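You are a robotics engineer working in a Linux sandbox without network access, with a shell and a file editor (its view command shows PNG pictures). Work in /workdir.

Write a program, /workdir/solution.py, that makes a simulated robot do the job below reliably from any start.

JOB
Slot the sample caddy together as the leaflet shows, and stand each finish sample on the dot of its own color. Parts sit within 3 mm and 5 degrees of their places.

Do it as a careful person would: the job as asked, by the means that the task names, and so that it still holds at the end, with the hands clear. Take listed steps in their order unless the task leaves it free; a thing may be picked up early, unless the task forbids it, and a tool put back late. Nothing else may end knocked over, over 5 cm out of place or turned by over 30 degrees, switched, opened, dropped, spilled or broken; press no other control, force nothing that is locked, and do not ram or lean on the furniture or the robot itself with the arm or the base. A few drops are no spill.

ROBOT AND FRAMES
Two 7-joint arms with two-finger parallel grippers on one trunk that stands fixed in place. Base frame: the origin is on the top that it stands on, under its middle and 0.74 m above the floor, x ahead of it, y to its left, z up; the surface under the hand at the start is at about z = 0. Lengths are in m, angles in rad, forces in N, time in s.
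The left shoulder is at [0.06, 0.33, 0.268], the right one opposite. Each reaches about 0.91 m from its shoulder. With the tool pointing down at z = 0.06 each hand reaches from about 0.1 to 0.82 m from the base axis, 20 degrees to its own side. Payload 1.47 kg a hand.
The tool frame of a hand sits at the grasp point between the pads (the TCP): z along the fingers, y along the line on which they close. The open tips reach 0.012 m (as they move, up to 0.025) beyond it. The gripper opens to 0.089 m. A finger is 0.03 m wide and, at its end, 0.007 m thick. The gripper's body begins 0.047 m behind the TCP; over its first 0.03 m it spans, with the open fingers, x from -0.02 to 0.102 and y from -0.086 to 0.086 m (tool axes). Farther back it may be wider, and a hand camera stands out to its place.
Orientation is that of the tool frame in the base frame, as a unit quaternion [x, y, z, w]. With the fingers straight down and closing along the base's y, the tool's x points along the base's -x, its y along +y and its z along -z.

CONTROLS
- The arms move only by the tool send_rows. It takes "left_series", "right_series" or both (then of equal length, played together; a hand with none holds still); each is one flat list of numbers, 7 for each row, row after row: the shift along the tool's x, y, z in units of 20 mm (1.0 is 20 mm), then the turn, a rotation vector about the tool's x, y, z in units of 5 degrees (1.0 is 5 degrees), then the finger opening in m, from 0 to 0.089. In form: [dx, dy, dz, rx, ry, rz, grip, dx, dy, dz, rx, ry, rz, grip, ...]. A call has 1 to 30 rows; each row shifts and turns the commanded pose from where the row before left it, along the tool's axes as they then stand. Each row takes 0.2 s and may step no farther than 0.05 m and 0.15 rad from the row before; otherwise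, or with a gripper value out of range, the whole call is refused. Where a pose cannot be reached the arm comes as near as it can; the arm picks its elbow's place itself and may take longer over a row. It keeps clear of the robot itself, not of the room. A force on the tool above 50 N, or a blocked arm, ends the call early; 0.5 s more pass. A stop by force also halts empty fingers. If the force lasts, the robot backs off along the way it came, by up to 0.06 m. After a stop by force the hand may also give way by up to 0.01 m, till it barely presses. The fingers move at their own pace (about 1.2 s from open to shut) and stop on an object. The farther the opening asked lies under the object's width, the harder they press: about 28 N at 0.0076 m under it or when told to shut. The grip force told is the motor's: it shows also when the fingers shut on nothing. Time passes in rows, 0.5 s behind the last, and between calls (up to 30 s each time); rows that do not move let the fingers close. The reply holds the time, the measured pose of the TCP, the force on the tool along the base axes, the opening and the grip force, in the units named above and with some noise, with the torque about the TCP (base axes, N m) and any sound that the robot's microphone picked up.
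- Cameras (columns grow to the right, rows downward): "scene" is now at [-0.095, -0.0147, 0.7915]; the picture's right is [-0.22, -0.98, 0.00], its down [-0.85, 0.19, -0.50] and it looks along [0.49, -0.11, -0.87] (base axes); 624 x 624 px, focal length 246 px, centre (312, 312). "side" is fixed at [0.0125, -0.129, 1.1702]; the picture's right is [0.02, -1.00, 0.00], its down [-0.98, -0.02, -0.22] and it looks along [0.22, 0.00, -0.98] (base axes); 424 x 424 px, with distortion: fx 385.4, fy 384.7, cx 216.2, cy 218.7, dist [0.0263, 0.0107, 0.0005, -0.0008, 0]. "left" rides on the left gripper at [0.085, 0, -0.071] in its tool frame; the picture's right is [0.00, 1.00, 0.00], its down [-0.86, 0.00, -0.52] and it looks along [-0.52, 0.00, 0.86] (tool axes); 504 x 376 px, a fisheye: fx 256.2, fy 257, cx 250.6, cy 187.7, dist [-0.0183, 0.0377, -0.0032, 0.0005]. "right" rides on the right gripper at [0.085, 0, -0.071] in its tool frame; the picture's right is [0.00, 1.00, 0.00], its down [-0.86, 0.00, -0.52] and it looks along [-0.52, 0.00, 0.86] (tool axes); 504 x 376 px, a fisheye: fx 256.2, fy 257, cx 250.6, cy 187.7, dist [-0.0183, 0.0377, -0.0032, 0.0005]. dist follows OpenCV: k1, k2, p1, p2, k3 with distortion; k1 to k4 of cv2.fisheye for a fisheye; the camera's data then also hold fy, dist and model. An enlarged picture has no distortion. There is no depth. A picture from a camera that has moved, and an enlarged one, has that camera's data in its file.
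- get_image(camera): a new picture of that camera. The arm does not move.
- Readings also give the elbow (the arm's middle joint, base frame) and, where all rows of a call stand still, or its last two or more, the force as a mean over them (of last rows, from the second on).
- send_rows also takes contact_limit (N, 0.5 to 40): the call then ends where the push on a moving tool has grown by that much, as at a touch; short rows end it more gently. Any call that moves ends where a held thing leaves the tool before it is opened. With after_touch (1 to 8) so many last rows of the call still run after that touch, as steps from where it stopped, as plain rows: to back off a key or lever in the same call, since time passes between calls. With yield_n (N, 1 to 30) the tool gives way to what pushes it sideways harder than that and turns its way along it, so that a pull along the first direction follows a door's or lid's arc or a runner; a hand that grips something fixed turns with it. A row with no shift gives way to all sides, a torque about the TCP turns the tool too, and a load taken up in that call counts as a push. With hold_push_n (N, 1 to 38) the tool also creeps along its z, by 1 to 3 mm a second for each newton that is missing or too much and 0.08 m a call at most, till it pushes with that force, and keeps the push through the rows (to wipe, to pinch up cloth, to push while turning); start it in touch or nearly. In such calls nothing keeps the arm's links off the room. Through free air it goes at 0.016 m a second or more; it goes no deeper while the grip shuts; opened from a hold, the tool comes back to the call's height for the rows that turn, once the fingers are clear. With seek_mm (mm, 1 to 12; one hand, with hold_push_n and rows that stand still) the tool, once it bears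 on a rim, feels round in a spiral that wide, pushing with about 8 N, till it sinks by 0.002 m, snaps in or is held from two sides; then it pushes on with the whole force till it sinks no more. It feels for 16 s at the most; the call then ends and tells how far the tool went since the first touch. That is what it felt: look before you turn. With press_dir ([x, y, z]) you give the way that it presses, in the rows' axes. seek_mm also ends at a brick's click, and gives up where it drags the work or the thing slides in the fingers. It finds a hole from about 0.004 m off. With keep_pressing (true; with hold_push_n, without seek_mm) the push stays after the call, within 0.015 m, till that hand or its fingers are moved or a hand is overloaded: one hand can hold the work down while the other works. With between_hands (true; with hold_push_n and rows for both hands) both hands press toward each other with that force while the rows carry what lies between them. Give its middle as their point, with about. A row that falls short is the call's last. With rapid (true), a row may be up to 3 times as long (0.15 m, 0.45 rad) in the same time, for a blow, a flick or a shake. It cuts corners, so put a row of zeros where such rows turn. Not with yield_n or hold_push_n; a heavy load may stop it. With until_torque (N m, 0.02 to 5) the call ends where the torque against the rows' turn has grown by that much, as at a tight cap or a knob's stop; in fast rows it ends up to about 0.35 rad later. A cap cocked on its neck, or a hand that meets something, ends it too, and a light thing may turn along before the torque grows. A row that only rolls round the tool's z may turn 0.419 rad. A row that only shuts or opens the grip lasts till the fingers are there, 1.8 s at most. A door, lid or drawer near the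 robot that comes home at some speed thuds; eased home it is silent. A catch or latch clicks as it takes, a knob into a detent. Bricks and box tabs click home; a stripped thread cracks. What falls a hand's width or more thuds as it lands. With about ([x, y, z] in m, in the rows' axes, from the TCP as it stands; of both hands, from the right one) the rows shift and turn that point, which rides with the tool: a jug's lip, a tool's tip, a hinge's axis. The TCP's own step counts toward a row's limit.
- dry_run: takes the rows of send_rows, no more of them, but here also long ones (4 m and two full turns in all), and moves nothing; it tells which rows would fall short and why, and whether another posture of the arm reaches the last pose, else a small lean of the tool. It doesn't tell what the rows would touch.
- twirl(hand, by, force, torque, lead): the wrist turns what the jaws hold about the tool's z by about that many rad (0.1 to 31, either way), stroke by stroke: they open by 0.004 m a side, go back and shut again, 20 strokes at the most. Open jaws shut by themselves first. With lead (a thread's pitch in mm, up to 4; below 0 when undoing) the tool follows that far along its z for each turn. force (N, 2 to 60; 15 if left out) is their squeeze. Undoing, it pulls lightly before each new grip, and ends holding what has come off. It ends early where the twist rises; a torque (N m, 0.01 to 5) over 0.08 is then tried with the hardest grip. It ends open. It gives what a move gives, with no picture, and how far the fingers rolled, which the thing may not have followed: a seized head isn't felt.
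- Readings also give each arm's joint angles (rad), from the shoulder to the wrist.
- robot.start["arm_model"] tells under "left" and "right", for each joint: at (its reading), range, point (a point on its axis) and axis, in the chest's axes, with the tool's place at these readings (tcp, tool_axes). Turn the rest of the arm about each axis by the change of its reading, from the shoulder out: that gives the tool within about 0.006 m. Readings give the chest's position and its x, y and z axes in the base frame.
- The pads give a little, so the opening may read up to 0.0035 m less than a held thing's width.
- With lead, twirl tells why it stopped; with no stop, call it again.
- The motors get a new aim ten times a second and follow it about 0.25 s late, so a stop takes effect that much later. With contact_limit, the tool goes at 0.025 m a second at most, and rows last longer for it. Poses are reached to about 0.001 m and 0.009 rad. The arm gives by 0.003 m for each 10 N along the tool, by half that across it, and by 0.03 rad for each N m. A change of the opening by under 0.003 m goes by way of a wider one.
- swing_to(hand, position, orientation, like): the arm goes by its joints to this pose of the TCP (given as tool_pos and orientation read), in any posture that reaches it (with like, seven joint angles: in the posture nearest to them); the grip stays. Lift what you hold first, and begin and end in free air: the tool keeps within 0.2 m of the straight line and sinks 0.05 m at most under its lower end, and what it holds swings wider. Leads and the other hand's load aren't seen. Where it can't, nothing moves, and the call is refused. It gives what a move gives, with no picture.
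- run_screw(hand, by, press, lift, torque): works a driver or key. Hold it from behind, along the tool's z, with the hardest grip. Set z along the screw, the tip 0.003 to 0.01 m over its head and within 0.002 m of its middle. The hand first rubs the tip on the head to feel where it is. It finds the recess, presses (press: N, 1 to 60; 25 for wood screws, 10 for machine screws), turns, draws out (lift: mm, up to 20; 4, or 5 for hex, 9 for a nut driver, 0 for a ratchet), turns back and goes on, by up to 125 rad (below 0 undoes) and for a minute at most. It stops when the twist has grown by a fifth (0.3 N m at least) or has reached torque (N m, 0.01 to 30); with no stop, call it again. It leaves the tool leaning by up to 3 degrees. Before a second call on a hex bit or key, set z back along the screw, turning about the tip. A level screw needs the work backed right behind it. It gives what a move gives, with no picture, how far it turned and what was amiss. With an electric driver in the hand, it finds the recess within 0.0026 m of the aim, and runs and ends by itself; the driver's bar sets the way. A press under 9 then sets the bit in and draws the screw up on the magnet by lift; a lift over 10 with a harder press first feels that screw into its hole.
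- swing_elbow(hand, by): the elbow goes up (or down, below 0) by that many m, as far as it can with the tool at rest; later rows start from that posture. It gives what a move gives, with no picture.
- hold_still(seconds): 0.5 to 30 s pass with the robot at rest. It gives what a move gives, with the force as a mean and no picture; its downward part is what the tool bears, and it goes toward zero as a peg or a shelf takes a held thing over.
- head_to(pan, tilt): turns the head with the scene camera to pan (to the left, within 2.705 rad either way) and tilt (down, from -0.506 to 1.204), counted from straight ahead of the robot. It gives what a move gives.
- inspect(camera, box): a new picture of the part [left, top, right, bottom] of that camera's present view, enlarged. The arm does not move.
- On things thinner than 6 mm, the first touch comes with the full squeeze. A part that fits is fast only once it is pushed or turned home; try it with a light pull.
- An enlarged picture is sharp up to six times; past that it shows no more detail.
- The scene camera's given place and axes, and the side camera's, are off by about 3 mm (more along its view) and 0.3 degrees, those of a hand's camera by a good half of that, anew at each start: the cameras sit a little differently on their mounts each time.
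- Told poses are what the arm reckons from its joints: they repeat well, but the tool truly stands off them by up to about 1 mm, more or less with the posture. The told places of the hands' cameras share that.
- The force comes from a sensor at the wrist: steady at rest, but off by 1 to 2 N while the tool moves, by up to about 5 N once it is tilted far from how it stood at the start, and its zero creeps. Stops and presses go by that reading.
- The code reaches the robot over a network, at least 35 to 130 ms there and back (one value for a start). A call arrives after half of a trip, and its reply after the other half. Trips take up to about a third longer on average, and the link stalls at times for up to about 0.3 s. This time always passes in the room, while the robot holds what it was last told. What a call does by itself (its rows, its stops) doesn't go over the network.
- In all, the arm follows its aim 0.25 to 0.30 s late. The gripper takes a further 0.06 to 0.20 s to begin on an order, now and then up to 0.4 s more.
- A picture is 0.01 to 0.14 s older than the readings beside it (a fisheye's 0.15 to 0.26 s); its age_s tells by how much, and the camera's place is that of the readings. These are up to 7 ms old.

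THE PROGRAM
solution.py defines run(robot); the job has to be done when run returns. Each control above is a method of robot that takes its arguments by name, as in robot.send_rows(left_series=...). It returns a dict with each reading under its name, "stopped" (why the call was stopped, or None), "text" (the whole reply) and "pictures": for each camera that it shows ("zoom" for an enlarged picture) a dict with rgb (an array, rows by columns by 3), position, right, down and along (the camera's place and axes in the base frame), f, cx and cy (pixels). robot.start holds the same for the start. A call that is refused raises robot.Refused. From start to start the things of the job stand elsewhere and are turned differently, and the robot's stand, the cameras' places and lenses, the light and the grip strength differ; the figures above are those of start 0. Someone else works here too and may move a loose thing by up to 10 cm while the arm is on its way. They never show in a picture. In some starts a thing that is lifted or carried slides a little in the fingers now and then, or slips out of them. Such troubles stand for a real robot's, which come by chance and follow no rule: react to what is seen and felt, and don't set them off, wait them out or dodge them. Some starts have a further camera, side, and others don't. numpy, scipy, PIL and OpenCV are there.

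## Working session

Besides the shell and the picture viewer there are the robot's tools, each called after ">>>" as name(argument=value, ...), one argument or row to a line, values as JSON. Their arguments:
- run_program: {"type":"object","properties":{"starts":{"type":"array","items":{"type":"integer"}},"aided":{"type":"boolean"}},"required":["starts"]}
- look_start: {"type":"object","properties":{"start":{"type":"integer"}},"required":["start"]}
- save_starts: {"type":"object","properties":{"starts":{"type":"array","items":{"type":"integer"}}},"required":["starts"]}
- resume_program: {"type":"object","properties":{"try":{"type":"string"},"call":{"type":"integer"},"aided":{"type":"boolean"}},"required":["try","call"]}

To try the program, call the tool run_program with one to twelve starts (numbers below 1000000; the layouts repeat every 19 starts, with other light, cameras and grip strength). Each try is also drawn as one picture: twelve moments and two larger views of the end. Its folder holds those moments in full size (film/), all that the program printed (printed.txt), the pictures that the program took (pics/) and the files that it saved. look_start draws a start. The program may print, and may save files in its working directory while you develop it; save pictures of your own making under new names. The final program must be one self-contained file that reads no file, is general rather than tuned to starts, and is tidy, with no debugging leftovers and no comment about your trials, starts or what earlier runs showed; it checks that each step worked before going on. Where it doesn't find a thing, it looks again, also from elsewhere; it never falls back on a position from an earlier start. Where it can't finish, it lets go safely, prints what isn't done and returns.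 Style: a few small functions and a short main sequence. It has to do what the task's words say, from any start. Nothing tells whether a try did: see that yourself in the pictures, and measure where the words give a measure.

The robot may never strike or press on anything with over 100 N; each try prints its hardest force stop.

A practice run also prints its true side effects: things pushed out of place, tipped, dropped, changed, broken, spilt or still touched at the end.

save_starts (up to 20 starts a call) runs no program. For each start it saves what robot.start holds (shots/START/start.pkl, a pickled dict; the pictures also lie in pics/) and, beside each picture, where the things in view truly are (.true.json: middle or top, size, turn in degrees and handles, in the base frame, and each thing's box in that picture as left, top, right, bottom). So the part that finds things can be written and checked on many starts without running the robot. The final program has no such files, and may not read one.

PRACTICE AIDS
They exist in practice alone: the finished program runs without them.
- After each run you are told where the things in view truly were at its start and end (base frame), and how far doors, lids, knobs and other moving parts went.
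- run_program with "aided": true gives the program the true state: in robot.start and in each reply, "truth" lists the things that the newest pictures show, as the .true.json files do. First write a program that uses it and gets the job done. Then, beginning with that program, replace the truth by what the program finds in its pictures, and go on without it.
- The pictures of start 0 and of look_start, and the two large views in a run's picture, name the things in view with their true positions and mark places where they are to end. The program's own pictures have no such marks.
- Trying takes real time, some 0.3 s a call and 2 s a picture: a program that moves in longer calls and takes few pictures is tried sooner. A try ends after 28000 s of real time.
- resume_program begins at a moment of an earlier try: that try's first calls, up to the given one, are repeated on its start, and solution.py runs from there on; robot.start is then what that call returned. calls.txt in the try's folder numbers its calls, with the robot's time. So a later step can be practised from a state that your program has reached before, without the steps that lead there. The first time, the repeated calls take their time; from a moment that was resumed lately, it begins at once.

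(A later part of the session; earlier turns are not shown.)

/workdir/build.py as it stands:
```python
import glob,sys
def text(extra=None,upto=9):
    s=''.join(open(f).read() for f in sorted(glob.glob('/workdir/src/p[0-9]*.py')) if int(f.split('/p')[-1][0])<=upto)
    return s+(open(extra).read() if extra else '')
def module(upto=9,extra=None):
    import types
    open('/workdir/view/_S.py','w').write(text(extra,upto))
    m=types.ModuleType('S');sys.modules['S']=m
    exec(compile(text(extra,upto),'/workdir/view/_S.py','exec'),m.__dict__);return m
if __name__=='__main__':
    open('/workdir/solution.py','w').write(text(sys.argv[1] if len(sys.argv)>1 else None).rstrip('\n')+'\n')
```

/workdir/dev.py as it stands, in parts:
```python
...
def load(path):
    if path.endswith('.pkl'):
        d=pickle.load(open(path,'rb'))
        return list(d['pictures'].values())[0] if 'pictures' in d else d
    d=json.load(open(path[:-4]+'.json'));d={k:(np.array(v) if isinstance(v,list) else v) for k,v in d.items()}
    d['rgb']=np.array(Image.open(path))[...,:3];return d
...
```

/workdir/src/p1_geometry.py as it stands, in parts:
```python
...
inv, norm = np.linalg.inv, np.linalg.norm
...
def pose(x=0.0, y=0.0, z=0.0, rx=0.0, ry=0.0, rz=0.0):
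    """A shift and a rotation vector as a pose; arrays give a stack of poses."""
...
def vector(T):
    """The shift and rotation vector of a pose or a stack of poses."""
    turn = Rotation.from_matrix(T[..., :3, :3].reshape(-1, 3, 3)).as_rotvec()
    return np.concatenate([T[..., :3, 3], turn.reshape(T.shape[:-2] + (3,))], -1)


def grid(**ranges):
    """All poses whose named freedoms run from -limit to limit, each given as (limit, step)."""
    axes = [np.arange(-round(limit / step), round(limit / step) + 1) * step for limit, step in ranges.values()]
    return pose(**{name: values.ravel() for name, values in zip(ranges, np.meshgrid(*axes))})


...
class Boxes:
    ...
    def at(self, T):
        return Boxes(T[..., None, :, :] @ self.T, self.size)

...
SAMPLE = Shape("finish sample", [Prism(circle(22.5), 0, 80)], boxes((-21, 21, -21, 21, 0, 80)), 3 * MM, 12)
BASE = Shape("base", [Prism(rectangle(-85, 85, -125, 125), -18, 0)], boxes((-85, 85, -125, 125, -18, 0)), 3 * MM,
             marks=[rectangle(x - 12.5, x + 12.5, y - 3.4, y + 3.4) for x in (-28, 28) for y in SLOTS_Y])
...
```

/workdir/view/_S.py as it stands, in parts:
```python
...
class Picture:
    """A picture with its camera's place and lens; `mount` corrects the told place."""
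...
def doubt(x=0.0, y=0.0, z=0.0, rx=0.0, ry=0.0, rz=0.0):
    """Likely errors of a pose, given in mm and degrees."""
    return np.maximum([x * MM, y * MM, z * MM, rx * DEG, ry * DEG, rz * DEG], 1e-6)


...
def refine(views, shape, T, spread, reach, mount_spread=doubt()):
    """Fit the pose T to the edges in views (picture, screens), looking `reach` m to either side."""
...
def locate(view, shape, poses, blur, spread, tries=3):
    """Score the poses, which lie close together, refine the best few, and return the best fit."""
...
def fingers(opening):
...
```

```bash
cd /workdir && cat src/p2_vision.py && cat src/p4_bench.py
```

```text
# ---------------------------------------------------------------- pictures

class Picture:
    """A picture with its camera's place and lens; `mount` corrects the told place."""

    def __init__(self, data, mount=np.eye(4)):
        self.data = data
        axes = np.array([data[name] for name in ("right", "down", "along")]).T
        self.T = pose(*data["position"], *Rotation.from_matrix(axes).as_rotvec()) @ mount
        self.eye = self.T[:3, 3]
        self.size = np.array(data["rgb"].shape[1::-1])
        self.mat = np.zeros(3)
        self.fisheye = data.get("model") == "fisheye"
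        self.rgb = cv2.GaussianBlur(np.asarray(data["rgb"], np.float32) + 25, (0, 0), 0.6)

    def project(self, points):
        data = self.data
        v = (points - self.eye) @ self.T[:3, :3]
        if self.fisheye:
            radius = np.maximum(np.hypot(v[..., 0], v[..., 1]), 1e-9)
            angle = np.arctan2(radius, v[..., 2])
            scale = angle * np.polyval([*data["dist"][::-1], 1], angle ** 2) / radius
        else:
            scale = 1 / np.maximum(v[..., 2], 1e-6)
        return v[..., :2] * scale[..., None] * [data["f"], data.get("fy", data["f"])] + [data["cx"], data["cy"]]

    def shows(self, uv):
        inside = ((uv > 4) & (uv < self.size - 4)).all(-1)
        return inside & (norm(uv - self.size / 2, axis=-1) < 0.53 * self.size[0]) if self.fisheye else inside

    def sees(self, points, screens):
        """Which points lie in the picture and are not hidden by the boxes `screens`."""
        seen = self.shows(self.project(points))
        seen[seen] = ~screens.hide(self.eye, points[seen])
        return seen

    def colors(self, uv):
        """The colors at the pixel positions uv."""
        flat = np.clip(uv.reshape(-1, 2) - 0.5, -10, 9000).astype(np.float32)
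        rows = np.resize(flat, (len(flat) // 1000 + 1, 1000, 2))
        values = cv2.remap(self.rgb, rows, None, cv2.INTER_LINEAR, borderMode=cv2.BORDER_REPLICATE)
        return values.reshape(-1, 3)[:len(flat)].reshape(uv.shape[:-1] + (3,))

    def tones(self, uv):
        return np.log(self.colors(uv))


# ---------------------------------------------------------------- fitting a shape to the edges in pictures

def facing(picture, edges):
    """Which edges are turned to the camera, and which of them are marks or part of the outline."""
    view = unit(picture.eye - edges[..., 0, :])
    along, first, second = (np.einsum("...i,...i", edges[..., k, :], view) for k in (1, 2, 3))
    bend = np.einsum("...i,...i", edges[..., 2, :], edges[..., 3, :])
    front = (np.maximum(first, second) > 0) & (abs(along) < 0.985)
    outline = front & ((first * second < 0) | (bend > 0.9999))
    return outline | (front & (bend < 0.9)), outline


def visible_edges(picture, shape, T, screens):
    edges = moved(shape.edges, T)
    keep, _ = facing(picture, edges)
    keep[keep] = picture.sees(edges[keep, 0], screens)
    for solid in shape.solids:
        keep[keep] = ~solid.hides(T, picture.eye, edges[keep, 0])
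    return shape.edges[keep]


def edge_pixels(picture, edges, T):
    """Where the edges lie in the picture, their normals there, and the pixels per m."""
    points = apply(T, edges[:, 0])
    uv = picture.project(points)
    tangent = unit(picture.project(apply(T, edges[:, 0] + 0.1 * MM * edges[:, 1])) - uv)
    return uv, tangent[..., ::-1] * [1, -1], picture.data["f"] / norm(points - picture.eye, axis=-1)


def nearest_edges(picture, uv, normal, reach):
    """Along each normal, the offset (px) of the best color step within `reach` px, and its strength."""
    half = int(np.ceil(reach.max())) + 2
    steps = np.arange(-half, half + 1)
    across = uv[:, None] + normal[:, None] * steps[:, None]
    profile = np.mean([picture.colors(across + k * normal[:, None, ::-1] * [1, -1]) for k in (-1, 0, 1)], 0)
    strength = norm(np.gradient(profile, axis=1) / profile.mean(1, keepdims=True), axis=-1)
    peaks = (strength >= np.roll(strength, 1, 1)) & (strength > np.roll(strength, -1, 1))
    peaks &= abs(steps) <= reach[:, None]
    best = np.argmax(peaks * np.sqrt(strength) * (1 - 0.6 * (steps / reach[:, None]) ** 2), 1).clip(1, 2 * half - 1)
    rows = np.arange(len(uv))
    before, at, after = (strength[rows, best + k] for k in (-1, 0, 1))
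    return steps[best] + 0.5 * (before - after) / np.minimum(before - 2 * at + after, -1e-9), at * peaks[rows, best]


def doubt(x=0.0, y=0.0, z=0.0, rx=0.0, ry=0.0, rz=0.0):
    """Likely errors of a pose, given in mm and degrees."""
    return np.maximum([x * MM, y * MM, z * MM, rx * DEG, ry * DEG, rz * DEG], 1e-6)


@dataclass
class Fit:
    """A fitted pose. Of its outline, the part `shown` is in view, and of that, `share` was found."""
    T: np.ndarray
    share: float = 0.0
    shown: float = 0.0
    mount: np.ndarray = None

    @property
    def score(self):
        return self.share * min(1, self.shown / 0.5)


def refine(views, shape, T, spread, reach, mount_spread=doubt()):
    """Fit the pose T to the edges in views (picture, screens), looking `reach` m to either side."""
    spread, change = np.r_[spread, mount_spread], np.zeros(12)
    for step, reach in enumerate(np.geomspace(reach, 0.3 * MM, 8)):
        nudged = change + np.vstack([np.zeros(12), 1e-5 * np.eye(12)])
        poses = [picture.T @ inv(picture.T @ pose(*nudged.T[6:])) @ T @ pose(*nudged.T[:6]) for picture, _ in views]
        if step % 4 == 0:
            visible = [visible_edges(picture, shape, at[0], screens) for (picture, screens), at in zip(views, poses)]
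        if sum(map(len, visible)) < 20:
            return Fit(T)
        rows = []
        for (picture, _), edges, at in zip(views, visible, poses):
            if len(edges):
                uv, normal, scale = edge_pixels(picture, edges, at[0])
                pixels = np.maximum(reach * scale, 2.0)
                miss, strength = nearest_edges(picture, uv, normal, pixels)
                slope = ((picture.project(apply(at[1:], edges[:, 0])) - uv) * normal).sum(-1).T / 1e-5
                rows.append(np.c_[slope, miss, np.clip(strength / 0.03 - 0.7, 0, 1) / (1 + (2.5 * miss / pixels) ** 2)])
        slope, miss, weight = np.split(np.vstack(rows), [12, 13], 1)
        change += np.linalg.solve((slope * weight).T @ slope + np.diag(spread ** -2),
                                  (slope * weight).T @ miss[:, 0] - change / spread ** 2)
    outline = np.concatenate([facing(picture, moved(edges, T))[1] for (picture, _), edges in zip(views, visible)])
    whole = sum(facing(picture, moved(shape.edges, T))[1].sum() for picture, _ in views)
    share = np.sum(weight[outline] > 0.35) / (1 + outline.sum())
    return Fit(T @ pose(*change[:6]), share, outline.sum() / whole, pose(*change[6:]))


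def edge_scores(picture, edges, poses, blur):
    """For each pose, how well the edges that face the camera lie on color steps, from 0 to 1."""
    scores = []
    for stack in np.array_split(poses, 1 + len(poses) * len(edges) // 200000):
        uv, normal, scale = edge_pixels(picture, edges, stack)
        gap = normal * np.maximum(blur * scale, 1.2)[..., None]
        step = norm(picture.tones(uv + gap) - picture.tones(uv - gap), axis=-1)
        counted, _ = facing(picture, moved(edges, stack))
        scores.append((np.tanh(step / 0.25) * picture.shows(uv) * counted).sum(-1) / (1 + counted.sum(-1)))
    return np.concatenate(scores)


def locate(view, shape, poses, blur, spread, tries=3):
    """Score the poses, which lie close together, refine the best few, and return the best fit."""
    edges = visible_edges(view[0], shape, poses[len(poses) // 2], view[1])
    if len(edges) < 20:
        return Fit(poses[0])
    edges = edges[::1 + len(edges) // 150]
    scores, marks, fits = edge_scores(view[0], edges, poses, blur), apply(poses, edges[::15, 0]), []
    for _ in range(tries):
        best = np.argmax(scores)
        fits.append(refine([view], shape, poses[best], spread, 2 * blur))
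        scores[abs(marks - marks[best]).max((1, 2)) < 2.5 * blur] = -1
    return max(fits, key=lambda fit: fit.share)


# ---------------------------------------------------------------- finding the bench, the base and the parts

def lattice(x0, x1, y0, y1, step, z=0.0):
    return np.stack(np.broadcast_arrays(np.arange(x0, x1, step)[:, None], np.arange(y0, y1, step), z), -1)


def commonest_tone(picture, points, screens):
    """The color that most of the points in view have."""
    points = points.reshape(-1, 3)
    tones = picture.tones(picture.project(points[picture.sees(points, screens)]))
    tones = tones[::1 + len(tones) // 300]
    hues = tones - tones.mean(1, keepdims=True)
    alike = norm(hues[:, None] - hues, axis=-1) < 0.05
    return np.median(tones[alike[np.argmax(alike.sum(1))]], 0) if len(tones) else np.zeros(3)


def tint(picture, points):
    """The colors at the points, taken against the mat's: free of the camera's cast and exposure."""
    return picture.tones(picture.project(points)) - picture.mat


def off_mat(picture, points):
    change = tint(picture, points)
    light = change.mean(-1)
    return (norm(change - light[..., None], axis=-1) > 0.085) | (light < -0.7) | (light > 0.5)


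def find_bench(picture, screens):
    """The mat's pose, points all over it, and boxes for the walls around it and for the leaflet on it."""
    cells = lattice(-0.4, 1.2, -1.2, 1.2, 0.004)
    mat = picture.sees(cells.reshape(-1, 3), POST).reshape(cells.shape[:2]) & ~off_mat(picture, cells)
    pieces, _ = ndimage.label(ndimage.binary_opening(mat, np.ones((11, 11))))
    points = cells[(pieces > 0) & (np.bincount(pieces.ravel())[pieces] > 800)]
    if len(points) < 10000:
        raise Failed("the bench is not in view")
    middle, size, angle = cv2.minAreaRect(points[:, :2].astype(np.float32))
    T, (x, y) = pose(*middle, rz=((angle + 45) % 90 - 45) * DEG), np.sort(size) / 2
    cells = lattice(-x, x, -y, y, 0.004)
    points = apply(T, cells.reshape(-1, 3))
    covered = (off_mat(picture, points) & picture.sees(points, screens)).reshape(cells.shape[:2])
    pieces, _ = ndimage.label(ndimage.binary_opening(covered, np.ones((25, 25))))
    around = [(x + 0.005, 2, -2, 2, 0, 2), (-2, 2, y + 0.005, 2, 0, 2), (-2, 2, -2, -y - 0.005, 0, 0.25)]
    for piece in set(pieces[-5]) - {0}:
        foot = int(np.median(np.argmax(pieces == piece, 0)[pieces[-5] == piece]))
        edge = cells[foot + 5, pieces[foot + 5] == piece, 1]
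        around.append((cells[foot, 0, 0] - 0.005, 2, edge.min() - 0.005, edge.max() + 0.005, 0, 0.4))
    return T, points.reshape(cells.shape), boxes(*np.array(around) / MM).at(T)


def find_base(picture, screens, bench, ground):
    """The light, warm board of the base's size, fitted to its outline, slots and dots."""
    cells = ground + [0, 0, BASE_TOP]
    color = tint(picture, cells)
    wood = ((color[..., 0] - color[..., 2] > 0.55) & (color.mean(-1) > 0)).astype(np.float32)
    patch, turns, scores = lattice(-0.18, 0.181, -0.18, 0.181, 0.004), np.arange(-90, 90, 3) * DEG, []
    for turn in turns:
        beyond = (abs(apply(pose(rz=-turn), patch)[..., :2]) - BASE.boxes.size[0, :2]).max(-1)
        scores.append(cv2.filter2D(wood, -1, np.where(beyond < 0, 1.0, -1.0 * (beyond < 0.02))))
    turn, row, column = np.unravel_index(np.argmax(scores), np.shape(scores))
    poses = (pose(*cells[row, column], rz=heading(bench) + turns[turn])
             @ grid(x=(0.008, 0.002), y=(0.008, 0.002), rz=(3 * DEG, DEG)))
    return locate((picture, screens), BASE, poses, 3 * MM, doubt(5, 5, 0, 0, 0, 2))


def search(picture, screens, shape, rests, ground):
    """The best fit of the shape, in one of the attitudes `rests`, to what is neither mat nor known."""
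    box = shape.boxes[0]
    inner = apply(box.T, np.array(list(itertools.product([-0.6, 0, 0.6], repeat=3))) * box.size[:3])
    middle = apply(rests[0], inner).mean(0)
    spots = ground.reshape(-1, 3) + middle
    spots = spots[picture.shows(picture.project(spots)) & off_mat(picture, spots)]
    behind = picture.eye + (spots - picture.eye) * picture.eye[2] / (picture.eye[2] - middle[2])
    poses = (pose(*(spots[picture.sees(behind, screens)] - middle).T)[:, None] @ rests).reshape(-1, 4, 4)
    poses = poses[off_mat(picture, apply(poses, inner)).mean(1) > 0.85]
    best = Fit(rests[0])
    if len(poses):
        scores = edge_scores(picture, shape.edges[::1 + len(shape.edges) // 400], poses, 2.5 * MM)
        for _ in range(4):
            T = poses[np.argmax(scores)]
            scores[apart(poses, T) < 0.012] = -1
            fit = refine([(picture, screens)], shape, T, doubt(4, 4, 0, 0, 0, 8 if shape is CLIP else 1), 4 * MM)
            best = max(best, fit, key=lambda fit: fit.score)
    return best
```

```bash
cd /workdir && cat src/p3_arm.py && cat e1.py && cat dev.py && cat truth.py
```

```text
# ---------------------------------------------------------------- an arm: its model and its moves

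# The right arm's links with all joints at zero, from the shoulder: link, from, to, radius (mm).
LINKS = [(0, (0, 0, -258), (0, 0, -258), 66), (0, (-68, 0, -228), (-68, 0, -228), 28),
         (0, (0, 0, -210), (0, 0, -110), 52),
         (1, (0, 0, -55), (0, 0, -55), 52), (1, (0, -5, 0), (0, 30, 0), 55),
         (2, (0, 90, 0), (0, 80, 80), 53), (2, (0, 40, 120), (0, 0, 160), 53),
         (3, (0, 0, 205), (52, 15, 293), 53), (3, (52, -30, 293), (52, -30, 293), 51),
         (4, (52, -80, 293), (-25, -80, 370), 51), (4, (-25, -40, 370), (-25, -40, 370), 51),
         (4, (-25, 0, 370), (-25, 0, 465), 49), (5, (-25, -20, 505), (-25, -60, 570), 42),
         (5, (-25, -55, 605), (-25, -50, 636), 42), (6, (-25, 0, 636), (-101, 0, 625), 47),
         (6, (-101, 0, 665), (-101, 0, 705), 44)]
BODY = (boxes((-26, 26, -52, 52, -85, -47), (-33, 33, -52, 52, -125, -85), radius=8)
        + boxes((-38, 38, -50, 50, -160, -115), radius=20) + boxes((-57, -30, -14, 14, -121, -82)))
CAMERA = boxes((74, 111, -14, 14, -99, -65), (55, 80, -7, 7, -114, -88), (30, 55, -7, 7, -130, -104))
POST = (boxes((-50, 50, -50, 50, -30, 40), radius=30) + boxes((-35, 35, -30, 30, 0, 80), (-145, 78, -29, 29, 70, 112))
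        + boxes((-27, 27, -18, 18, 0, 660)).at(pose(-0.017, 0, 0.1, ry=-13 * DEG))
        + boxes((-200, -125, -40, 40, 700, 860)))
WRAPS = np.arange(7) % 2 == 0


def tip_reach(opening):
    """How far the finger tips reach past the tool point."""
    return np.interp(opening, [0.024, 0.045, 0.060, 0.089], [0.025, 0.024, 0.022, 0.012])


def fingers(opening):
    pad, tip = opening / MM / 2, tip_reach(opening) / MM
    out, back = (np.interp(opening, [0.006, 0.024, 0.045, 0.060, 0.089], values)
                 for values in ([57, 65, 73, 79, 87], [-34, -38, -44, -50, -60]))
    middle = (pad + 16 + out) / 2
    rows = np.array([(-15.5, 15.5, pad, pad + 7, tip - 9, tip), (-15.5, 15.5, pad, pad + 13, tip - 42, tip - 9),
                     (-15, 15, pad, pad + 21, -55, tip - 42), (-9, 9, pad, middle, -70, tip - 46),
                     (-8, 8, middle, out, back - 38, (tip - 46 + back) / 2)])
    return boxes(*rows, *rows * [1, 1, -1, -1, 1, 1])


class Arm:
    """One arm: its kinematics, its shape and its commanded pose."""

    def __init__(self, robot, hand):
        self.robot, self.hand = robot, hand
        self.reading, self.load, self.mount = robot.start, None, np.eye(4)
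        self.opening, self.aim = self.gap, self.tool
        model = robot.start["arm_model"][hand]
        chest = pose(*robot.start["chest position"])
        chest[:3, :3] = np.transpose(robot.start["chest axes"])
        self.limits = np.array(model["range"]).T
        self.set_axes(unit(np.array(model["axis"]) @ chest[:3, :3].T), apply(chest, np.array(model["point"])))
        home = self.frames(-np.array(model["at"]))
        self.tool_home = home[7] @ chest @ pose(*model["tcp"], *Rotation.from_matrix(model["tool_axes"]).inv().as_rotvec())
        self.set_axes(*self.joint_lines(home))
        side = np.array([1, -1 if hand == "left" else 1, 1])
        parts = [(link, beads(a * side, b * side, radius)) for link, a, b, radius in LINKS]
        self.balls = joined(part for _, part in parts).at(pose(*self.points[0]))
        self.link = np.concatenate([[link] * len(part.size) for link, part in parts])
        self.pool = self.random_postures(4000)
        self.pool_tools = self.tool_at(self.pool)

    # kinematics

    def set_axes(self, axes, points):
        self.axes, self.points, self.twists = axes, points, np.zeros((7, 4, 4))
        self.twists[:, :3, :3] = np.cross(np.eye(3), axes[:, None])
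        self.twists[:, :3, 3] = np.cross(points, axes)

    def frames(self, q):
        """How each link has moved at the joint angles q."""
        angle = q[..., None, None]
        turns = np.eye(4) + np.sin(angle) * self.twists + (1 - np.cos(angle)) * (self.twists @ self.twists)
        start = np.broadcast_to(np.eye(4), q.shape[:-1] + (4, 4))
        return np.stack(list(itertools.accumulate(np.moveaxis(turns, -3, 0), np.matmul, initial=start)), -3)

    def joint_lines(self, frames):
        axes, points = (np.einsum("...kij,kj->...ki", frames[..., :7, :3, :3], v) for v in (self.axes, self.points))
        return axes, points + frames[..., :7, :3, 3]

    def tool_at(self, q):
        return self.frames(q)[..., 7, :, :] @ self.tool_home

    def solve(self, targets, q, steps):
        """Step the postures q toward the tool poses by the least joint motion; also tell which arrived."""
        for _ in range(steps):
            frames = self.frames(q)
            tool, (axes, points) = frames[:, 7] @ self.tool_home, self.joint_lines(frames)
            jacobian = np.concatenate([np.cross(axes, tool[:, None, :3, 3] - points), axes], -1)
            error = np.c_[(targets - tool)[..., :3, 3], vector(targets @ inv(tool))[:, 3:]]
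            change = (jacobian @ np.linalg.solve(jacobian.mT @ jacobian + 1e-4 * np.eye(6), error[..., None]))[..., 0]
            q = q + change / np.maximum(1, abs(change).max(1, keepdims=True) / 0.6)
        return q, norm(error, axis=1) < 0.002

    def random_postures(self, count):
        """Postures with the elbow up and the tool about downward."""
        q = RANDOM.uniform([-2.6, -1.3, -1.3, 0.7, -0.6, -0.5, -3], [2.9, 1.1, 1.3, 2.9, 0.6, 0.5, 3], (count, 7))
        q[:, 5] += np.pi - q[:, 1] - q[:, 3]
        return q.clip(*self.limits)

    def hand_boxes(self, opening, load=None):
        """The gripper, and what it holds, in the tool's frame."""
        return BODY + CAMERA + fingers(opening) + (load.boxes if load else boxes())

    def arm_boxes(self, q):
        return Boxes(self.frames(q)[..., self.link, :, :] @ self.balls.T, self.balls.size)

    def boxes_at(self, q):
        return self.arm_boxes(q) + self.hand_boxes(self.gap, self.load).at(self.tool_at(q))

    def clearance(self, q, hand, obstacles):
        """For each posture, how far the arm is from the obstacles, and it and its hand from itself."""
        balls = self.arm_boxes(q)
        far_end = balls[self.link > 4] + hand.at(self.tool_at(q))
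        return np.minimum(balls[self.link > 1].gap(obstacles), far_end.gap(balls[self.link < 3]))

    # planning

    def postures_for(self, paths, hand, obstacles, seeds=10):
        """For each path of tool poses, the best posture to start it from, and its cost (inf for none)."""
        distance = apart(paths[:, :1], self.pool_tools) + RANDOM.uniform(0, 0.12, (len(paths), len(self.pool)))
        q = self.pool[np.argsort(distance, 1)[:, :seeds]]
        q[:, 0] = self.q
        targets = np.repeat(paths, seeds, 0)
        q, good = self.solve(targets[:, 0], q.reshape(-1, 7), 14)
        track = [np.where(WRAPS, (q + np.pi) % (2 * np.pi) - np.pi, q)]
        for step in range(1, paths.shape[1]):
            q, arrived = self.solve(targets[:, step], track[-1], 3)
            track.append(q)
            good &= arrived
        track = np.stack(track, 1)
        slack = np.minimum(track - self.limits[0], self.limits[1] - track).min((1, 2))
        motion = abs(np.diff(track, axis=1)).max(2, initial=0).sum(1)
        good &= (slack > 0.06) & (motion < 0.1 + 7 * apart(targets[:, 0], targets[:, -1]))
        gap = np.zeros(len(track))
        if good.any():
            checked = track[good][:, np.unique(np.linspace(0, paths.shape[1] - 1, 3).astype(int))]
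            gap[good] = self.clearance(checked.reshape(-1, 7), hand, obstacles).reshape(len(checked), -1).min(1)
        cost = (0.06 / np.maximum(gap, MM) + 0.2 / np.clip(slack, 0.01, 0.4) + 0.5 * motion
                + 0.3 * abs(track[:, 0, [2, 4]]).sum(1) + 0.1 * norm(track[:, 0] - self.q, axis=1))
        cost = np.where(good & (gap > 8 * MM), cost, np.inf).reshape(-1, seeds)
        return track[:, 0].reshape(-1, seeds, 7)[np.arange(len(paths)), cost.argmin(1)], cost.min(1)

    def route(self, goal, obstacles):
        """Postures that lead to the goal along straight joint lines, clear of the obstacles."""
        hand = self.hand_boxes(self.gap, self.load)

        def gaps(q):
            return np.minimum(self.clearance(q, hand, obstacles), hand.at(self.tool_at(q)).gap(obstacles))

        ends = np.array([self.q, goal])
        need = min(0.03, gaps(ends).min() - 2 * MM)
        share = RANDOM.choice([0, 0, 0.25, 0.5, 0.75, 1, 1], (400, 1))
        near = ends[0] + share * (ends[1] - ends[0]) + RANDOM.normal(size=(400, 7)) * RANDOM.uniform(0.1, 0.8, (400, 1))
        nodes = np.vstack([near, self.random_postures(100)]).clip(*self.limits + [[0.1], [-0.1]])
        nodes = np.vstack([ends, nodes[gaps(nodes) > max(need, 0.02)]])
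        cost = norm((nodes[:, None] - nodes) * [1, 1, 0.8, 0.8, 0.4, 0.5, 0.2], axis=-1) + 0.2
        cost, checked = cost ** 1.1, set()
        for _ in range(600):
            total, towards = dijkstra(cost, indices=1, return_predecessors=True)
            if np.isinf(total[0]):
                break
            path = [0]
            while path[-1] != 1:
                path.append(towards[path[-1]])
            for i, j in set(zip(path, path[1:])) - checked:
                if gaps(np.linspace(nodes[i], nodes[j], 2 + int(cost[i, j] / 0.05))).min() < need:
                    cost[i, j] = cost[j, i] = np.inf
                    break
                checked.add((i, j))
            else:
                return nodes[path[1:]]
        raise Failed(f"the {self.hand} arm finds no free way")

    # readings and moves

    @property
    def q(self):
        return np.array(self.reading[f"{self.hand}_joint angles"])

    @property
    def gap(self):
        return self.reading[f"{self.hand}_finger_gap"]

    @property
    def tool(self):
        turn = Rotation.from_quat(self.reading[f"{self.hand}_orientation"]).as_rotvec()
        return pose(*self.reading[f"{self.hand}_tool_pos"], *turn)

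    def call(self, control, **arguments):
        try:
            self.reading = getattr(self.robot, control)(**arguments)
        except self.robot.Refused as refusal:
            raise Failed(f"{control} was refused: {refusal}") from None
        return self.reading

    def swing(self, q):
        """Go to the posture q along the straight joint line, in legs that keep the tool's way flat."""
        way = self.tool_at(np.linspace(self.q, q, 11))
        bulge = way[:, :3, 3] - np.linspace(way[0, :3, 3], way[-1, :3, 3], 11)
        if norm(bulge, axis=1).max() > 0.15 or way[:, 2, 3].min() < way[[0, -1], 2, 3].min() - 0.03:
            self.swing((self.q + q) / 2)
            return self.swing(q)
        for _ in range(2):
            self.call("swing_to", hand=self.hand, position=way[-1, :3, 3].tolist(), like=q.tolist(),
                      orientation=Rotation.from_matrix(way[-1, :3, :3]).as_quat().tolist())
            self.aim = way[-1]
            if self.reading["stopped"] or apart(self.aim, self.tool) > 5 * MM:
                self.aim = self.tool
                raise Failed(f"the {self.hand} arm did not arrive: {self.reading['stopped']}")
            if apart(self.arm_boxes(q).T, self.arm_boxes(self.q).T).max() < 0.01:
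                return

    def move(self, *targets, opening=None, step=0.03, **options):
        """Go through the tool poses in straight lines. Returns why the move was stopped, if it was."""
        self.opening = self.opening if opening is None else opening
        rows = []
        for target in targets or [self.aim]:
            change = vector(inv(self.aim) @ target)
            count = int(np.clip(np.ceil(max(norm(change[:3]) / step, norm(change[3:]) / 0.13)), 1, 30 // max(1, len(targets))))
            way = self.aim @ pose(*np.outer(change, np.linspace(0, 1, count + 1)))
            rows += [[*row, self.opening] for row in vector(inv(way[:-1]) @ way[1:]) / np.repeat([0.02, 5 * DEG], 3)]
            self.aim = target
        self.call("send_rows", **{f"{self.hand}_series": np.ravel(rows).tolist()}, **options)
        if self.reading["stopped"] or apart(self.aim, self.tool) > 3 * MM:
            self.aim = self.tool
        return self.reading["stopped"]


import pickle
REST = np.array([1.45, 0.1, -1.2, 1.0, 0, 0.9, 0])
DOWN = pose(ry=np.pi)
def run(robot):
    A = {h: Arm(robot, h) for h in ("left", "right")}
    out = {'start': robot.start}
    first = Picture(robot.start['pictures']['scene'])
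    base = find_base((first, boxes())).T
    for a in A.values():
        q = REST.copy(); q[6] = a.q[6]
        a.swing(q); print(a.hand, a.q, a.reading['clock'], a.reading['stopped'])
    r = robot.get_image(camera='scene'); out['scene'] = r
    p = Picture(r['pictures']['scene'])
    base = find_base((p, boxes())).T; print(vector(base).round(3))
    out['zooms'] = []
    for x in (-0.2, 0.12):
        for y in (-0.42, -0.14, 0.14, 0.42):
            uv = p.project(apply(base, np.array([[x + dx, y + dy, 0] for dx in (-.2, .2) for dy in (-.18, .18)])))
            w = np.ptp(uv, axis=0).max() / 2; c = np.clip((uv.max(0) + uv.min(0)) / 2, w, 624 - w)
            out['zooms'].append(robot.inspect(camera='scene', box=[int(v) for v in (*(c - w), *(c + w))])['pictures']['zoom'])
    a = A['right'] if base[1, 3] < 0.1 else A['left']
    other = A['left' if a.hand == 'right' else 'right']
    room = boxes((-500, 1500, -640, 640, -100, 150), (-2000, 2000, 640, 900, 0, 2000), (-2000, 2000, -900, -640, 0, 2000), (base[0, 3] / MM + 190, 2000, -2000, 2000, 0, 400)).at(pose(0, base[1, 3], rz=-0.105)@pose(0,0.04))
    obs = room + POST + other.boxes_at(other.q)
    path = base @ pose(0, 0, 0.2, rz=np.linspace(-np.pi / 2, np.pi / 2, 13) + np.arange(4)[:, None] * np.pi / 2) @ DOWN
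    hand = a.hand_boxes(0.089)
    q, good = a.solve(path[:, 0], np.tile([0.7, -0.2, 0, 2, 0, 1.3, 0.], (4, 1)), 40)
    q[:, 6] = (q[:, 6] + np.pi) % (2 * np.pi) - np.pi
    q = q[0]; out['cal'] = []; out['hand'] = a.hand
    for j7 in (-2.6, -1.2, 0.4, 2.0):
        q[6] = j7
        for w in a.route(q, obs): a.swing(w)
        r = robot.get_image(camera=a.hand); out['cal'].append(r); r['tool']=a.tool; r['q']=a.q; print(a.q, a.reading['clock'], vector(inv(a.aim) @ a.tool).round(4))
    if abs(base[1, 3]) < 0.05:
        out['post'] = []
        for eye, to in (((0.25, -0.28, 0.42), (-0.05, 0, 0.3)), ((0.38, 0.0, 0.4), (0, 0, 0.3)), ((0.16, -0.24, 0.5), (-0.1, 0, 0.5))):
            z = unit(np.subtract(to, eye)); y = unit(np.cross([0, 0, 1], z)) ; C = np.eye(4); C[:3, :3] = np.c_[y, np.cross(z, y), z]; C[:3, 3] = eye
            ct = inv(a.tool) @ Picture(r['pictures'][a.hand]).T if 'ct' not in dir() else ct
            paths = np.array([[C @ pose(rz=k * np.pi / 2) @ inv(ct)] for k in range(4)])
            qs, c = a.postures_for(paths, hand, obs, 60); print(c)
            c[hand.at(paths[:, 0]).gap(obs) < 0.02] = np.inf
            if np.isfinite(c.min()):
                for w in a.route(qs[c.argmin()], obs): a.swing(w)
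                out['post'].append(robot.get_image(camera=a.hand))
        q = REST.copy(); q[6] = a.q[6]
        for w in a.route(q, obs): a.swing(w)
    pickle.dump(out, open('out.pkl', 'wb'))
import json,pickle,numpy as np,cv2
from PIL import Image
def load(path):
    if path.endswith('.pkl'):
        d=pickle.load(open(path,'rb'))
        return list(d['pictures'].values())[0] if 'pictures' in d else d
    d=json.load(open(path[:-4]+'.json'));d={k:(np.array(v) if isinstance(v,list) else v) for k,v in d.items()}
    d['rgb']=np.array(Image.open(path))[...,:3];return d
def overlay(S,pic,items,sc=2):
    im=cv2.resize(pic.rgb.astype(np.uint8),None,fx=sc,fy=sc,interpolation=cv2.INTER_CUBIC)
    im=((im/255.)**0.75*255).astype(np.uint8)
    for shape,T,screens in items:
        e=S.visible_edges(pic,shape,T,screens)
        if not len(e): continue
        uv,n,s=S.edge_pixels(pic,e,T);px=np.maximum(0.0003*s,2.0);m,st=S.nearest_edges(pic,uv,n,px)
        ok=np.clip(st/0.03-0.7,0,1)/(1+(m/(0.4*px))**2)>0.35
        for (u,v),o in zip(uv*sc-0.5,ok): cv2.circle(im,(int(u*16),int(v*16)),14,(0,255,0) if o else (255,0,0),-1,cv2.LINE_AA,4)
    return im
def sheet(ims,name,cols=2):
    h=max(i.shape[0] for i in ims);w=max(i.shape[1] for i in ims)
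    ims=[np.pad(i,((0,h-i.shape[0]),(0,w-i.shape[1]),(0,0))) for i in ims]
    while len(ims)%cols: ims.append(ims[0]*0)
    Image.fromarray(np.vstack([np.hstack(ims[k:k+cols]) for k in range(0,len(ims),cols)])).save(name)
import json,glob,numpy as np
def truth(i):
    T={}
    for f in glob.glob(f'/workdir/shots/{i}/pics/*.true.json'):
        for t in json.load(open(f))['things']:
            T[(t['name'],tuple(t['centre']))]=t
    return list(T.values())
if __name__=='__main__':
  for i in range(19):
    T=truth(i)
    D=sorted([t for t in T if t['name']=='short divider'],key=lambda t:t['centre'][1])
    L=sorted([t for t in T if t['name'] in('long side','handle panel')],key=lambda t:t['centre'][1])
    print(i,'div',[(t['centre'][:2],t['yaw']) for t in D[:1]+D[-1:]],len(D),'long',[(t['name'][0],t['centre'][:2],t['yaw']) for t in L])
    print('    clips',[(*t['centre'][:2],t['yaw']) for t in T if t['name']=='corner clip'])
    print('    samples',[(t['name'].split()[0],*t['centre'][:2]) for t in T if 'sample' in t['name']], {t['name'] for t in T if t['name'] not in ('short divider','long side','handle panel','corner clip') and 'sample' not in t['name']})
```

```bash
cd /workdir && cat t2.py && cat t_scan.py && ls runs runs/* | head -80 && python3 -c "
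import json;d=json.load(open('shots/5/pics/000_scene.true.json'));print(json.dumps(d)[:3000])"
```

```text
import build,pickle,numpy as np,time,cv2
from dev import *
from scipy.optimize import least_squares
S=build.module();np.set_printoptions(suppress=True,precision=3,linewidth=200)
o=pickle.load(open('runs/009_start5/out.pkl','rb'))
K=np.array([1e3]*3+[57.3]*3)
B=S.pose(0.350,0.013,0.018,rz=-0.1047)
def study(datas):
  obs=[]
  for d,scr in datas:
    p=S.Picture(d);v=(p,scr)
    f=S.locate(v,S.BASE,B@S.grid(x=(0.008,0.002),y=(0.008,0.002)),0.002,S.doubt(5,5,5,1,1,1))
    e=S.visible_edges(p,S.BASE,f.T,v[1]);uv,n,s=S.edge_pixels(p,e,f.T);m,st=S.nearest_edges(p,uv,n,np.full(len(uv),2.0))
    k=st>0.05;obs.append((d,f.T,e[k],(uv+n*m[:,None])[k],n[k]))
  d0=datas[0][0];print({k:d0[k] for k in('f','fy','cx','cy','dist')})
  def res(x,use):
    a=np.zeros(12);a[use]=x[:len(use)];out=[]
    for i,(d,T,e,uv,n) in enumerate(obs):
        d=dict(d);d['rgb']=d['rgb'][:2,:2];d['f']+=a[0];d['fy']+=a[0]+a[1];d['cx']+=a[2];d['cy']+=a[3];d['dist']=d['dist']+[a[4],a[5],0,0]
        P=e[:,0].copy();slot=(e[:,2]*e[:,3]).sum(1)>0.99
        P[~slot,0]*=1+a[6]/85;P[~slot,1]*=1+a[7]/125;P[slot,0]+=np.sign(P[slot,0])*a[8]/1e3;P[slot,1]*=1+a[9]/96
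        P[slot,0]+=np.sign(P[slot,0])*(abs(e[slot,0,0])-0.028)*a[10]/12.5
        out.append(((S.Picture(d).project(S.apply(T@S.pose(*x[len(use)+6*i:][:6]/K),P))-uv)*n).sum(1))
    return np.concatenate(out)
  for use in([],[2,3],[0,1,2,3],[0,1,2,3,4],[7,8,9,10],[0,1,2,3,4,7,8,9,10]):
    r=least_squares(res,np.zeros(len(use)+6*len(obs)),args=(use,),loss='soft_l1',f_scale=0.3)
    print(use,r.x[:len(use)],'rms',r.fun.std().round(3),[ (S.vector(T@S.pose(*r.x[len(use)+6*i:][:6]/K))*K)[2:5].round(2).tolist() for i,(d,T,*_) in enumerate(obs)])
study([(r['pictures']['right'],(S.BODY+S.fingers(0.089)).at(r['tool'])) for r in o['cal']])
import build,pickle,numpy as np,time,cv2,sys
from dev import *
from truth import truth
S=build.module()
class R: pass
for i in map(int,sys.argv[1:]):
    r=R();r.start=pickle.load(open(f'shots/{i}/start.pkl','rb'))
    A={h:S.Arm(r,h) for h in('left','right')}
    scr=S.joined(a.boxes_at(a.q) for a in A.values())+S.POST
    p=S.Picture(r.start['pictures']['scene']);p.mat=S.commonest_tone(p,S.lattice(0,0.5,-0.35,0.35,0.02),scr)
    bench,ground,walls=S.find_bench(p,scr);base=S.find_base(p,scr,bench,ground)
    T=truth(i)
    TR=[S.pose(*np.mean([t['centre'][:2] for t in T if t['name'] in n],0),rz=-0.1047) for n in (['short divider'],['long side','handle panel'])]
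    for cam in('scene','left','right'):
        t0=time.time()
        p=S.Picture(r.start['pictures'][cam]);p.mat=S.commonest_tone(p,ground[::5,::5],scr)
        known=scr+walls+S.BASE.boxes.at(base.T);line=''
        for (shape,_),tr in zip(S.RACKS,TR):
            f=S.search(p,known,shape,S.pose(rz=S.heading(bench)+np.arange(4)*np.pi/2),ground)
            line+=f' {shape.name[:3]} {f.share:.2f}/{f.shown:.1f}({S.apart(f.T,tr)*1e3:.0f},{np.degrees(S.heading(f.T)):.0f})'
        for (shape,_),tr in zip(S.RACKS,TR): known=known+shape.boxes.at(tr).grown(0.003)
        for shape,n in {S.SAMPLE:6,S.CLIP:4}.items():
            line+=' '+shape.name.split()[-1][:4]+':'
            for k in range(n+1):
                f=S.search(p,known,shape,S.pose(rz=np.arange(0, 90, 15 if shape is S.CLIP else 90) * S.DEG),ground)
                if f.score<0.3: break
                c=[t for t in T if shape.name in t['name']];d=[np.linalg.norm(np.array(t['centre'][:2])-f.T[:2,3])*1e3 for t in c]
                line+=f' {f.share:.2f}/{f.shown:.1f}'+(f'({min(d):.0f})' if min(d)<15 else f'[X{f.T[0,3]:.2f},{f.T[1,3]:.2f}]')
                if f.score<0.6: break
                known=known+shape.boxes.at(f.T).grown(0.003)
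        print(i,cam[0],f'{time.time()-t0:.0f}s',line)
runs:
002_start12
003_start12
004_start2
005_start12
006_start5
007_start5
008_start5
009_start5

runs/002_start12:
base_zoom.pkl
base_zoom.png
calls.txt
film
film.png
h0_zoom.pkl
h0_zoom.png
h1_zoom.pkl
h1_zoom.png
h2_zoom.pkl
h2_zoom.png
h3_zoom.pkl
h3_zoom.png
hand_right.pkl
hand_right.png
leaf_zoom.pkl
leaf_zoom.png
pics
printed.txt
rackL_zoom.pkl
rackL_zoom.png
rackR_zoom.pkl
rackR_zoom.png
s_scene.pkl
s_scene.png
solution.py

runs/003_start12:
base_right.pkl
base_right.png
basez2_zoom.pkl
basez2_zoom.png
basez_zoom.pkl
basez_zoom.png
calls.txt
clip_right.pkl
clip_right.png
clipz_zoom.pkl
clipz_zoom.png
div_right.pkl
div_right.png
divz_zoom.pkl
divz_zoom.png
film
film.png
h0_zoom.pkl
h0_zoom.png
h1_zoom.pkl
h1_zoom.png
h2_zoom.pkl
h2_zoom.png
h3_zoom.pkl
h3_zoom.png
h4_zoom.pkl
h4_zoom.png
h5_zoom.pkl
h5_zoom.png
h6_zoom.pkl
h6_zoom.png
h7_zoom.pkl
h7_zoom.png
hand_right.pkl
hand_right.png
long_right.pkl
long_right.png
pics
printed.txt
solution.py

{"time_s": 0.0, "things": [{"name": "short divider", "centre": [0.372, 0.198, 0.036], "size": [0.144, 0.006, 0.06], "yaw": -6.0, "tilt": 0, "foot_top_z": [0.006, 0.066], "box": [228, 264, 243, 315]}, {"name": "short divider", "centre": [0.376, 0.237, 0.036], "size": [0.144, 0.006, 0.06], "yaw": -6.0, "tilt": 0, "foot_top_z": [0.006, 0.066], "box": [214, 264, 230, 314]}, {"name": "short divider", "centre": [0.38, 0.277, 0.036], "size": [0.144, 0.006, 0.06], "yaw": -6.0, "tilt": 0, "foot_top_z": [0.006, 0.066], "box": [200, 263, 217, 313]}, {"name": "short divider", "centre": [0.384, 0.317, 0.036], "size": [0.144, 0.006, 0.06], "yaw": -6.0, "tilt": 0, "foot_top_z": [0.006, 0.066], "box": [185, 262, 205, 313]}, {"name": "long side", "centre": [0.333, -0.175, 0.031], "size":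 [0.226, 0.006, 0.05], "yaw": -6.0, "tilt": 0, "foot_top_z": [0.006, 0.056], "box": [361, 261, 367, 336]}, {"name": "long side", "centre": [0.328, -0.22, 0.031], "size": [0.226, 0.006, 0.05], "yaw": -6.0, "tilt": 0, "foot_top_z": [0.006, 0.056], "box": [375, 262, 384, 337]}, {"name": "handle panel", "centre": [0.323, -0.265, 0.069], "size": [0.226, 0.006, 0.125], "yaw": -6.0, "tilt": 0, "foot_top_z": [0.006, 0.131], "box": [389, 263, 407, 338]}, {"name": "corner clip", "centre": [0.057, -0.191, 0.011], "size": [0.023, 0.023, 0.022], "yaw": -169.0, "tilt": 0, "foot_top_z": [0.0, 0.022], "box": [376, 388, 388, 401]}, {"name": "corner clip", "centre": [0.18, -0.281, 0.011], "size": [0.023, 0.023, 0.022], "yaw": -82.0, "tilt": 0, "foot_top_z": [0.0, 0.022], "box": [401, 342, 414, 353]}, {"name": "corner clip", "centre": [0.195, -0.454, 0.011], "size": [0.023, 0.023, 0.022], "yaw": -152.0, "tilt": 0, "foot_top_z": [0.0, 0.022]}, {"name": "corner clip", "centre": [0.203, -0.386, 0.011], "size": [0.023, 0.023, 0.022], "yaw": 46.0, "tilt": 0, "foot_top_z": [0.0, 0.022], "box": [436, 332, 450, 345]}, {"name": "white finish sample", "centre": [0.477, -0.293, 0.04], "size": [0.045, 0.045, 0.08], "yaw": 4.0, "tilt": 0, "foot_top_z": [0.0, 0.08], "box": [386, 241, 407, 268]}, {"name": "yellow finish sample", "centre": [0.233, 0.276, 0.04], "size": [0.045, 0.045, 0.08], "yaw": 75.0, "tilt": 0, "foot_top_z": [0.0, 0.08], "box": [190, 320, 216, 347]}, {"name": "red finish sample", "centre": [0.488, -0.196, 0.04], "size": [0.045, 0.045, 0.08], "yaw": 85.0, "tilt": 0, "foot_top_z": [0.0, 0.08], "box": [356, 239, 374, 266]}, {"name": "grey finish sample", "centre": [0.302, 0.41, 0.04], "size": [0.045, 0.045, 0.08], "yaw": -3.0, "tilt": 0, "foot_top_z": [0.0, 0.08], "box": [143, 300, 172, 326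]}, {"name": "brown finish sample", "centre": [0.598, 0.261, 0.04], "size": [0.045, 0.045, 0.08], "yaw": 43.0, "tilt": 0, "foot_top_z": [0.0, 0.08], "box": [211, 217, 231, 244]}]}
```

View /workdir/start0/pics/000_scene.png

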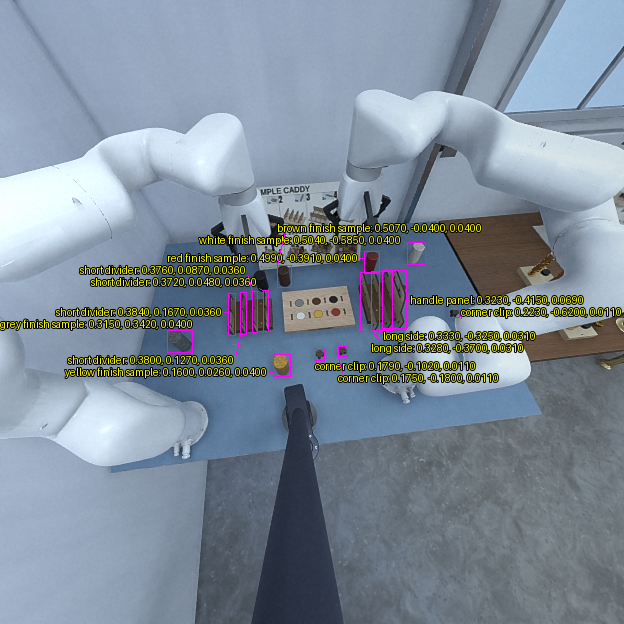

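```bash
cd /workdir && sed -i 's/rectangle(-85, 85, -125, 125), -18, 0)\], boxes((-85, 85, -125, 125, -18, 0))/rectangle(-84, 84, -125, 125), -18, 0)], boxes((-84, 84, -125, 125, -18, 0))/' src/p1_geometry.py && grep -n "BASE =" src/p1_geometry.py && python3 t2.py && cat > t3.py <<'E'
import build,pickle,numpy as np,time,cv2
from dev import *
S=build.module();np.set_printoptions(suppress=True,precision=2,linewidth=200)
o=pickle.load(open('runs/009_start5/out.pkl','rb'))
K=np.array([1e3]*3+[57.3]*3)
B=S.pose(0.350,0.013,0.018,rz=-0.1047)
views=[]
for r in o['cal']:
    p=S.Picture(r['pictures']['right']);v=(p,(S.BODY+S.fingers(0.089)).at(r['tool']));views.append(v)
    f=S.locate(v,S.BASE,B@S.grid(x=(0.008,0.002),y=(0.008,0.002)),0.002,S.doubt(5,5,5,1,1,1))
    print(S.vector(f.T)*K,f.share,S.vector(S.inv(r['tool'])@p.T)*K,r['pictures']['right']['age_s'])
for z in (0.01,5):
  f=S.refine(views,S.BASE,B,S.doubt(5,5,z,0,0,1),0.004,S.doubt(2,2,2,.2,.2,.2))
  print(S.vector(f.T)*K,f.share,S.vector(f.mount)*K)
  for r in o['cal']:
    p=S.Picture(r['pictures']['right'],f.mount);v=(p,(S.BODY+S.fingers(0.089)).at(r['tool']))
    g=S.refine([v],S.BASE,f.T,S.doubt(5,5,5,1,1,1),0.003)
    print('   ',S.vector(g.T)*K,g.share)
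E
python3 t3.py
```

```text
236:BASE = Shape("base", [Prism(rectangle(-84, 84, -125, 125), -18, 0)], boxes((-84, 84, -125, 125, -18, 0)), 3 * MM,
{'f': 256.2, 'fy': 257.0, 'cx': 250.6, 'cy': 187.7, 'dist': array([-0.018,  0.038, -0.003,  0.001])}
[] [] rms 0.12 [[19.7, -0.42, -0.16], [18.63, -0.24, 0.19], [18.73, -0.27, 0.33], [19.02, -0.14, 0.19]]
[2, 3] [1.382 0.244] rms 0.119 [[19.62, -0.66, -0.18], [18.56, -0.32, 0.39], [18.65, -0.03, 0.38], [18.87, -0.07, -0.01]]
[0, 1, 2, 3] [-1.134 -0.355  1.715 -0.472] rms 0.118 [[21.17, -0.66, -0.38], [20.14, -0.53, 0.35], [20.26, -0.06, 0.57], [20.45, 0.13, 0.01]]
[0, 1, 2, 3, 4] [ 4.534  1.254  1.771 -0.609 -0.013] rms 0.117 [[16.3, -0.89, 0.18], [15.14, -0.03, 0.65], [15.14, 0.23, 0.06], [15.4, -0.38, -0.26]]
[7, 8, 9, 10] [-0.058 -0.043  0.016  0.01 ] rms 0.118 [[19.76, -0.42, -0.13], [18.68, -0.25, 0.2], [18.79, -0.27, 0.3], [19.08, -0.14, 0.17]]
[0, 1, 2, 3, 4, 7, 8, 9, 10] [ 4.868  1.204  1.717 -0.131 -0.012 -0.051 -0.043  0.013  0.009] rms 0.116 [[15.7, -0.89, 0.23], [14.54, 0.02, 0.66], [14.54, 0.24, -0.0], [14.81, -0.43, -0.29]]
[350.29  11.26  19.7   -0.41  -0.14  -5.95] 0.9977220956719818 [ 85.09   1.   -70.02 -24.21 -24.53  87.61] 0.201
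[348.48  13.09  18.63  -0.24   0.18  -6.07] 0.9976019184652278 [ 85.13  -0.39 -69.1  -24.32 -24.51  87.73] 0.185
[350.04  14.14  18.74  -0.26   0.31  -5.86] 0.9977220956719818 [ 84.26  -0.48 -69.07 -24.52 -24.46  87.5 ] 0.193
[350.91  12.37  19.03  -0.14   0.18  -5.93] 0.997624703087886 [ 84.78   0.99 -69.51 -24.42 -24.39  87.61] 0.187
[349.9   12.63  18.    -0.     0.    -5.96] 0.985981308411215 [ 1.15 -0.44  1.19 -0.09 -0.    0.01]
    [350.56  12.57  18.58  -0.38  -0.23  -5.95] 0.997716894977169
    [349.82  13.04  17.52  -0.31   0.14  -6.07] 0.9976019184652278
    [349.94  12.81  17.65  -0.3    0.39  -5.87] 0.9977220956719818
    [349.57  12.5   17.93  -0.07   0.22  -5.94] 0.997624703087886
[349.9   12.63  19.66  -0.     0.    -5.96] 0.9865654205607477 [ 1.15  0.38 -0.23 -0.1   0.    0.01]
    [350.55  12.57  20.23  -0.37  -0.24  -5.95] 0.997716894977169
    [349.83  13.04  19.17  -0.31   0.13  -6.07] 0.9976019184652278
    [349.94  12.81  19.3   -0.31   0.39  -5.87] 0.9977220956719818
    [349.57  12.5   19.58  -0.06   0.22  -5.94] 0.997624703087886
```

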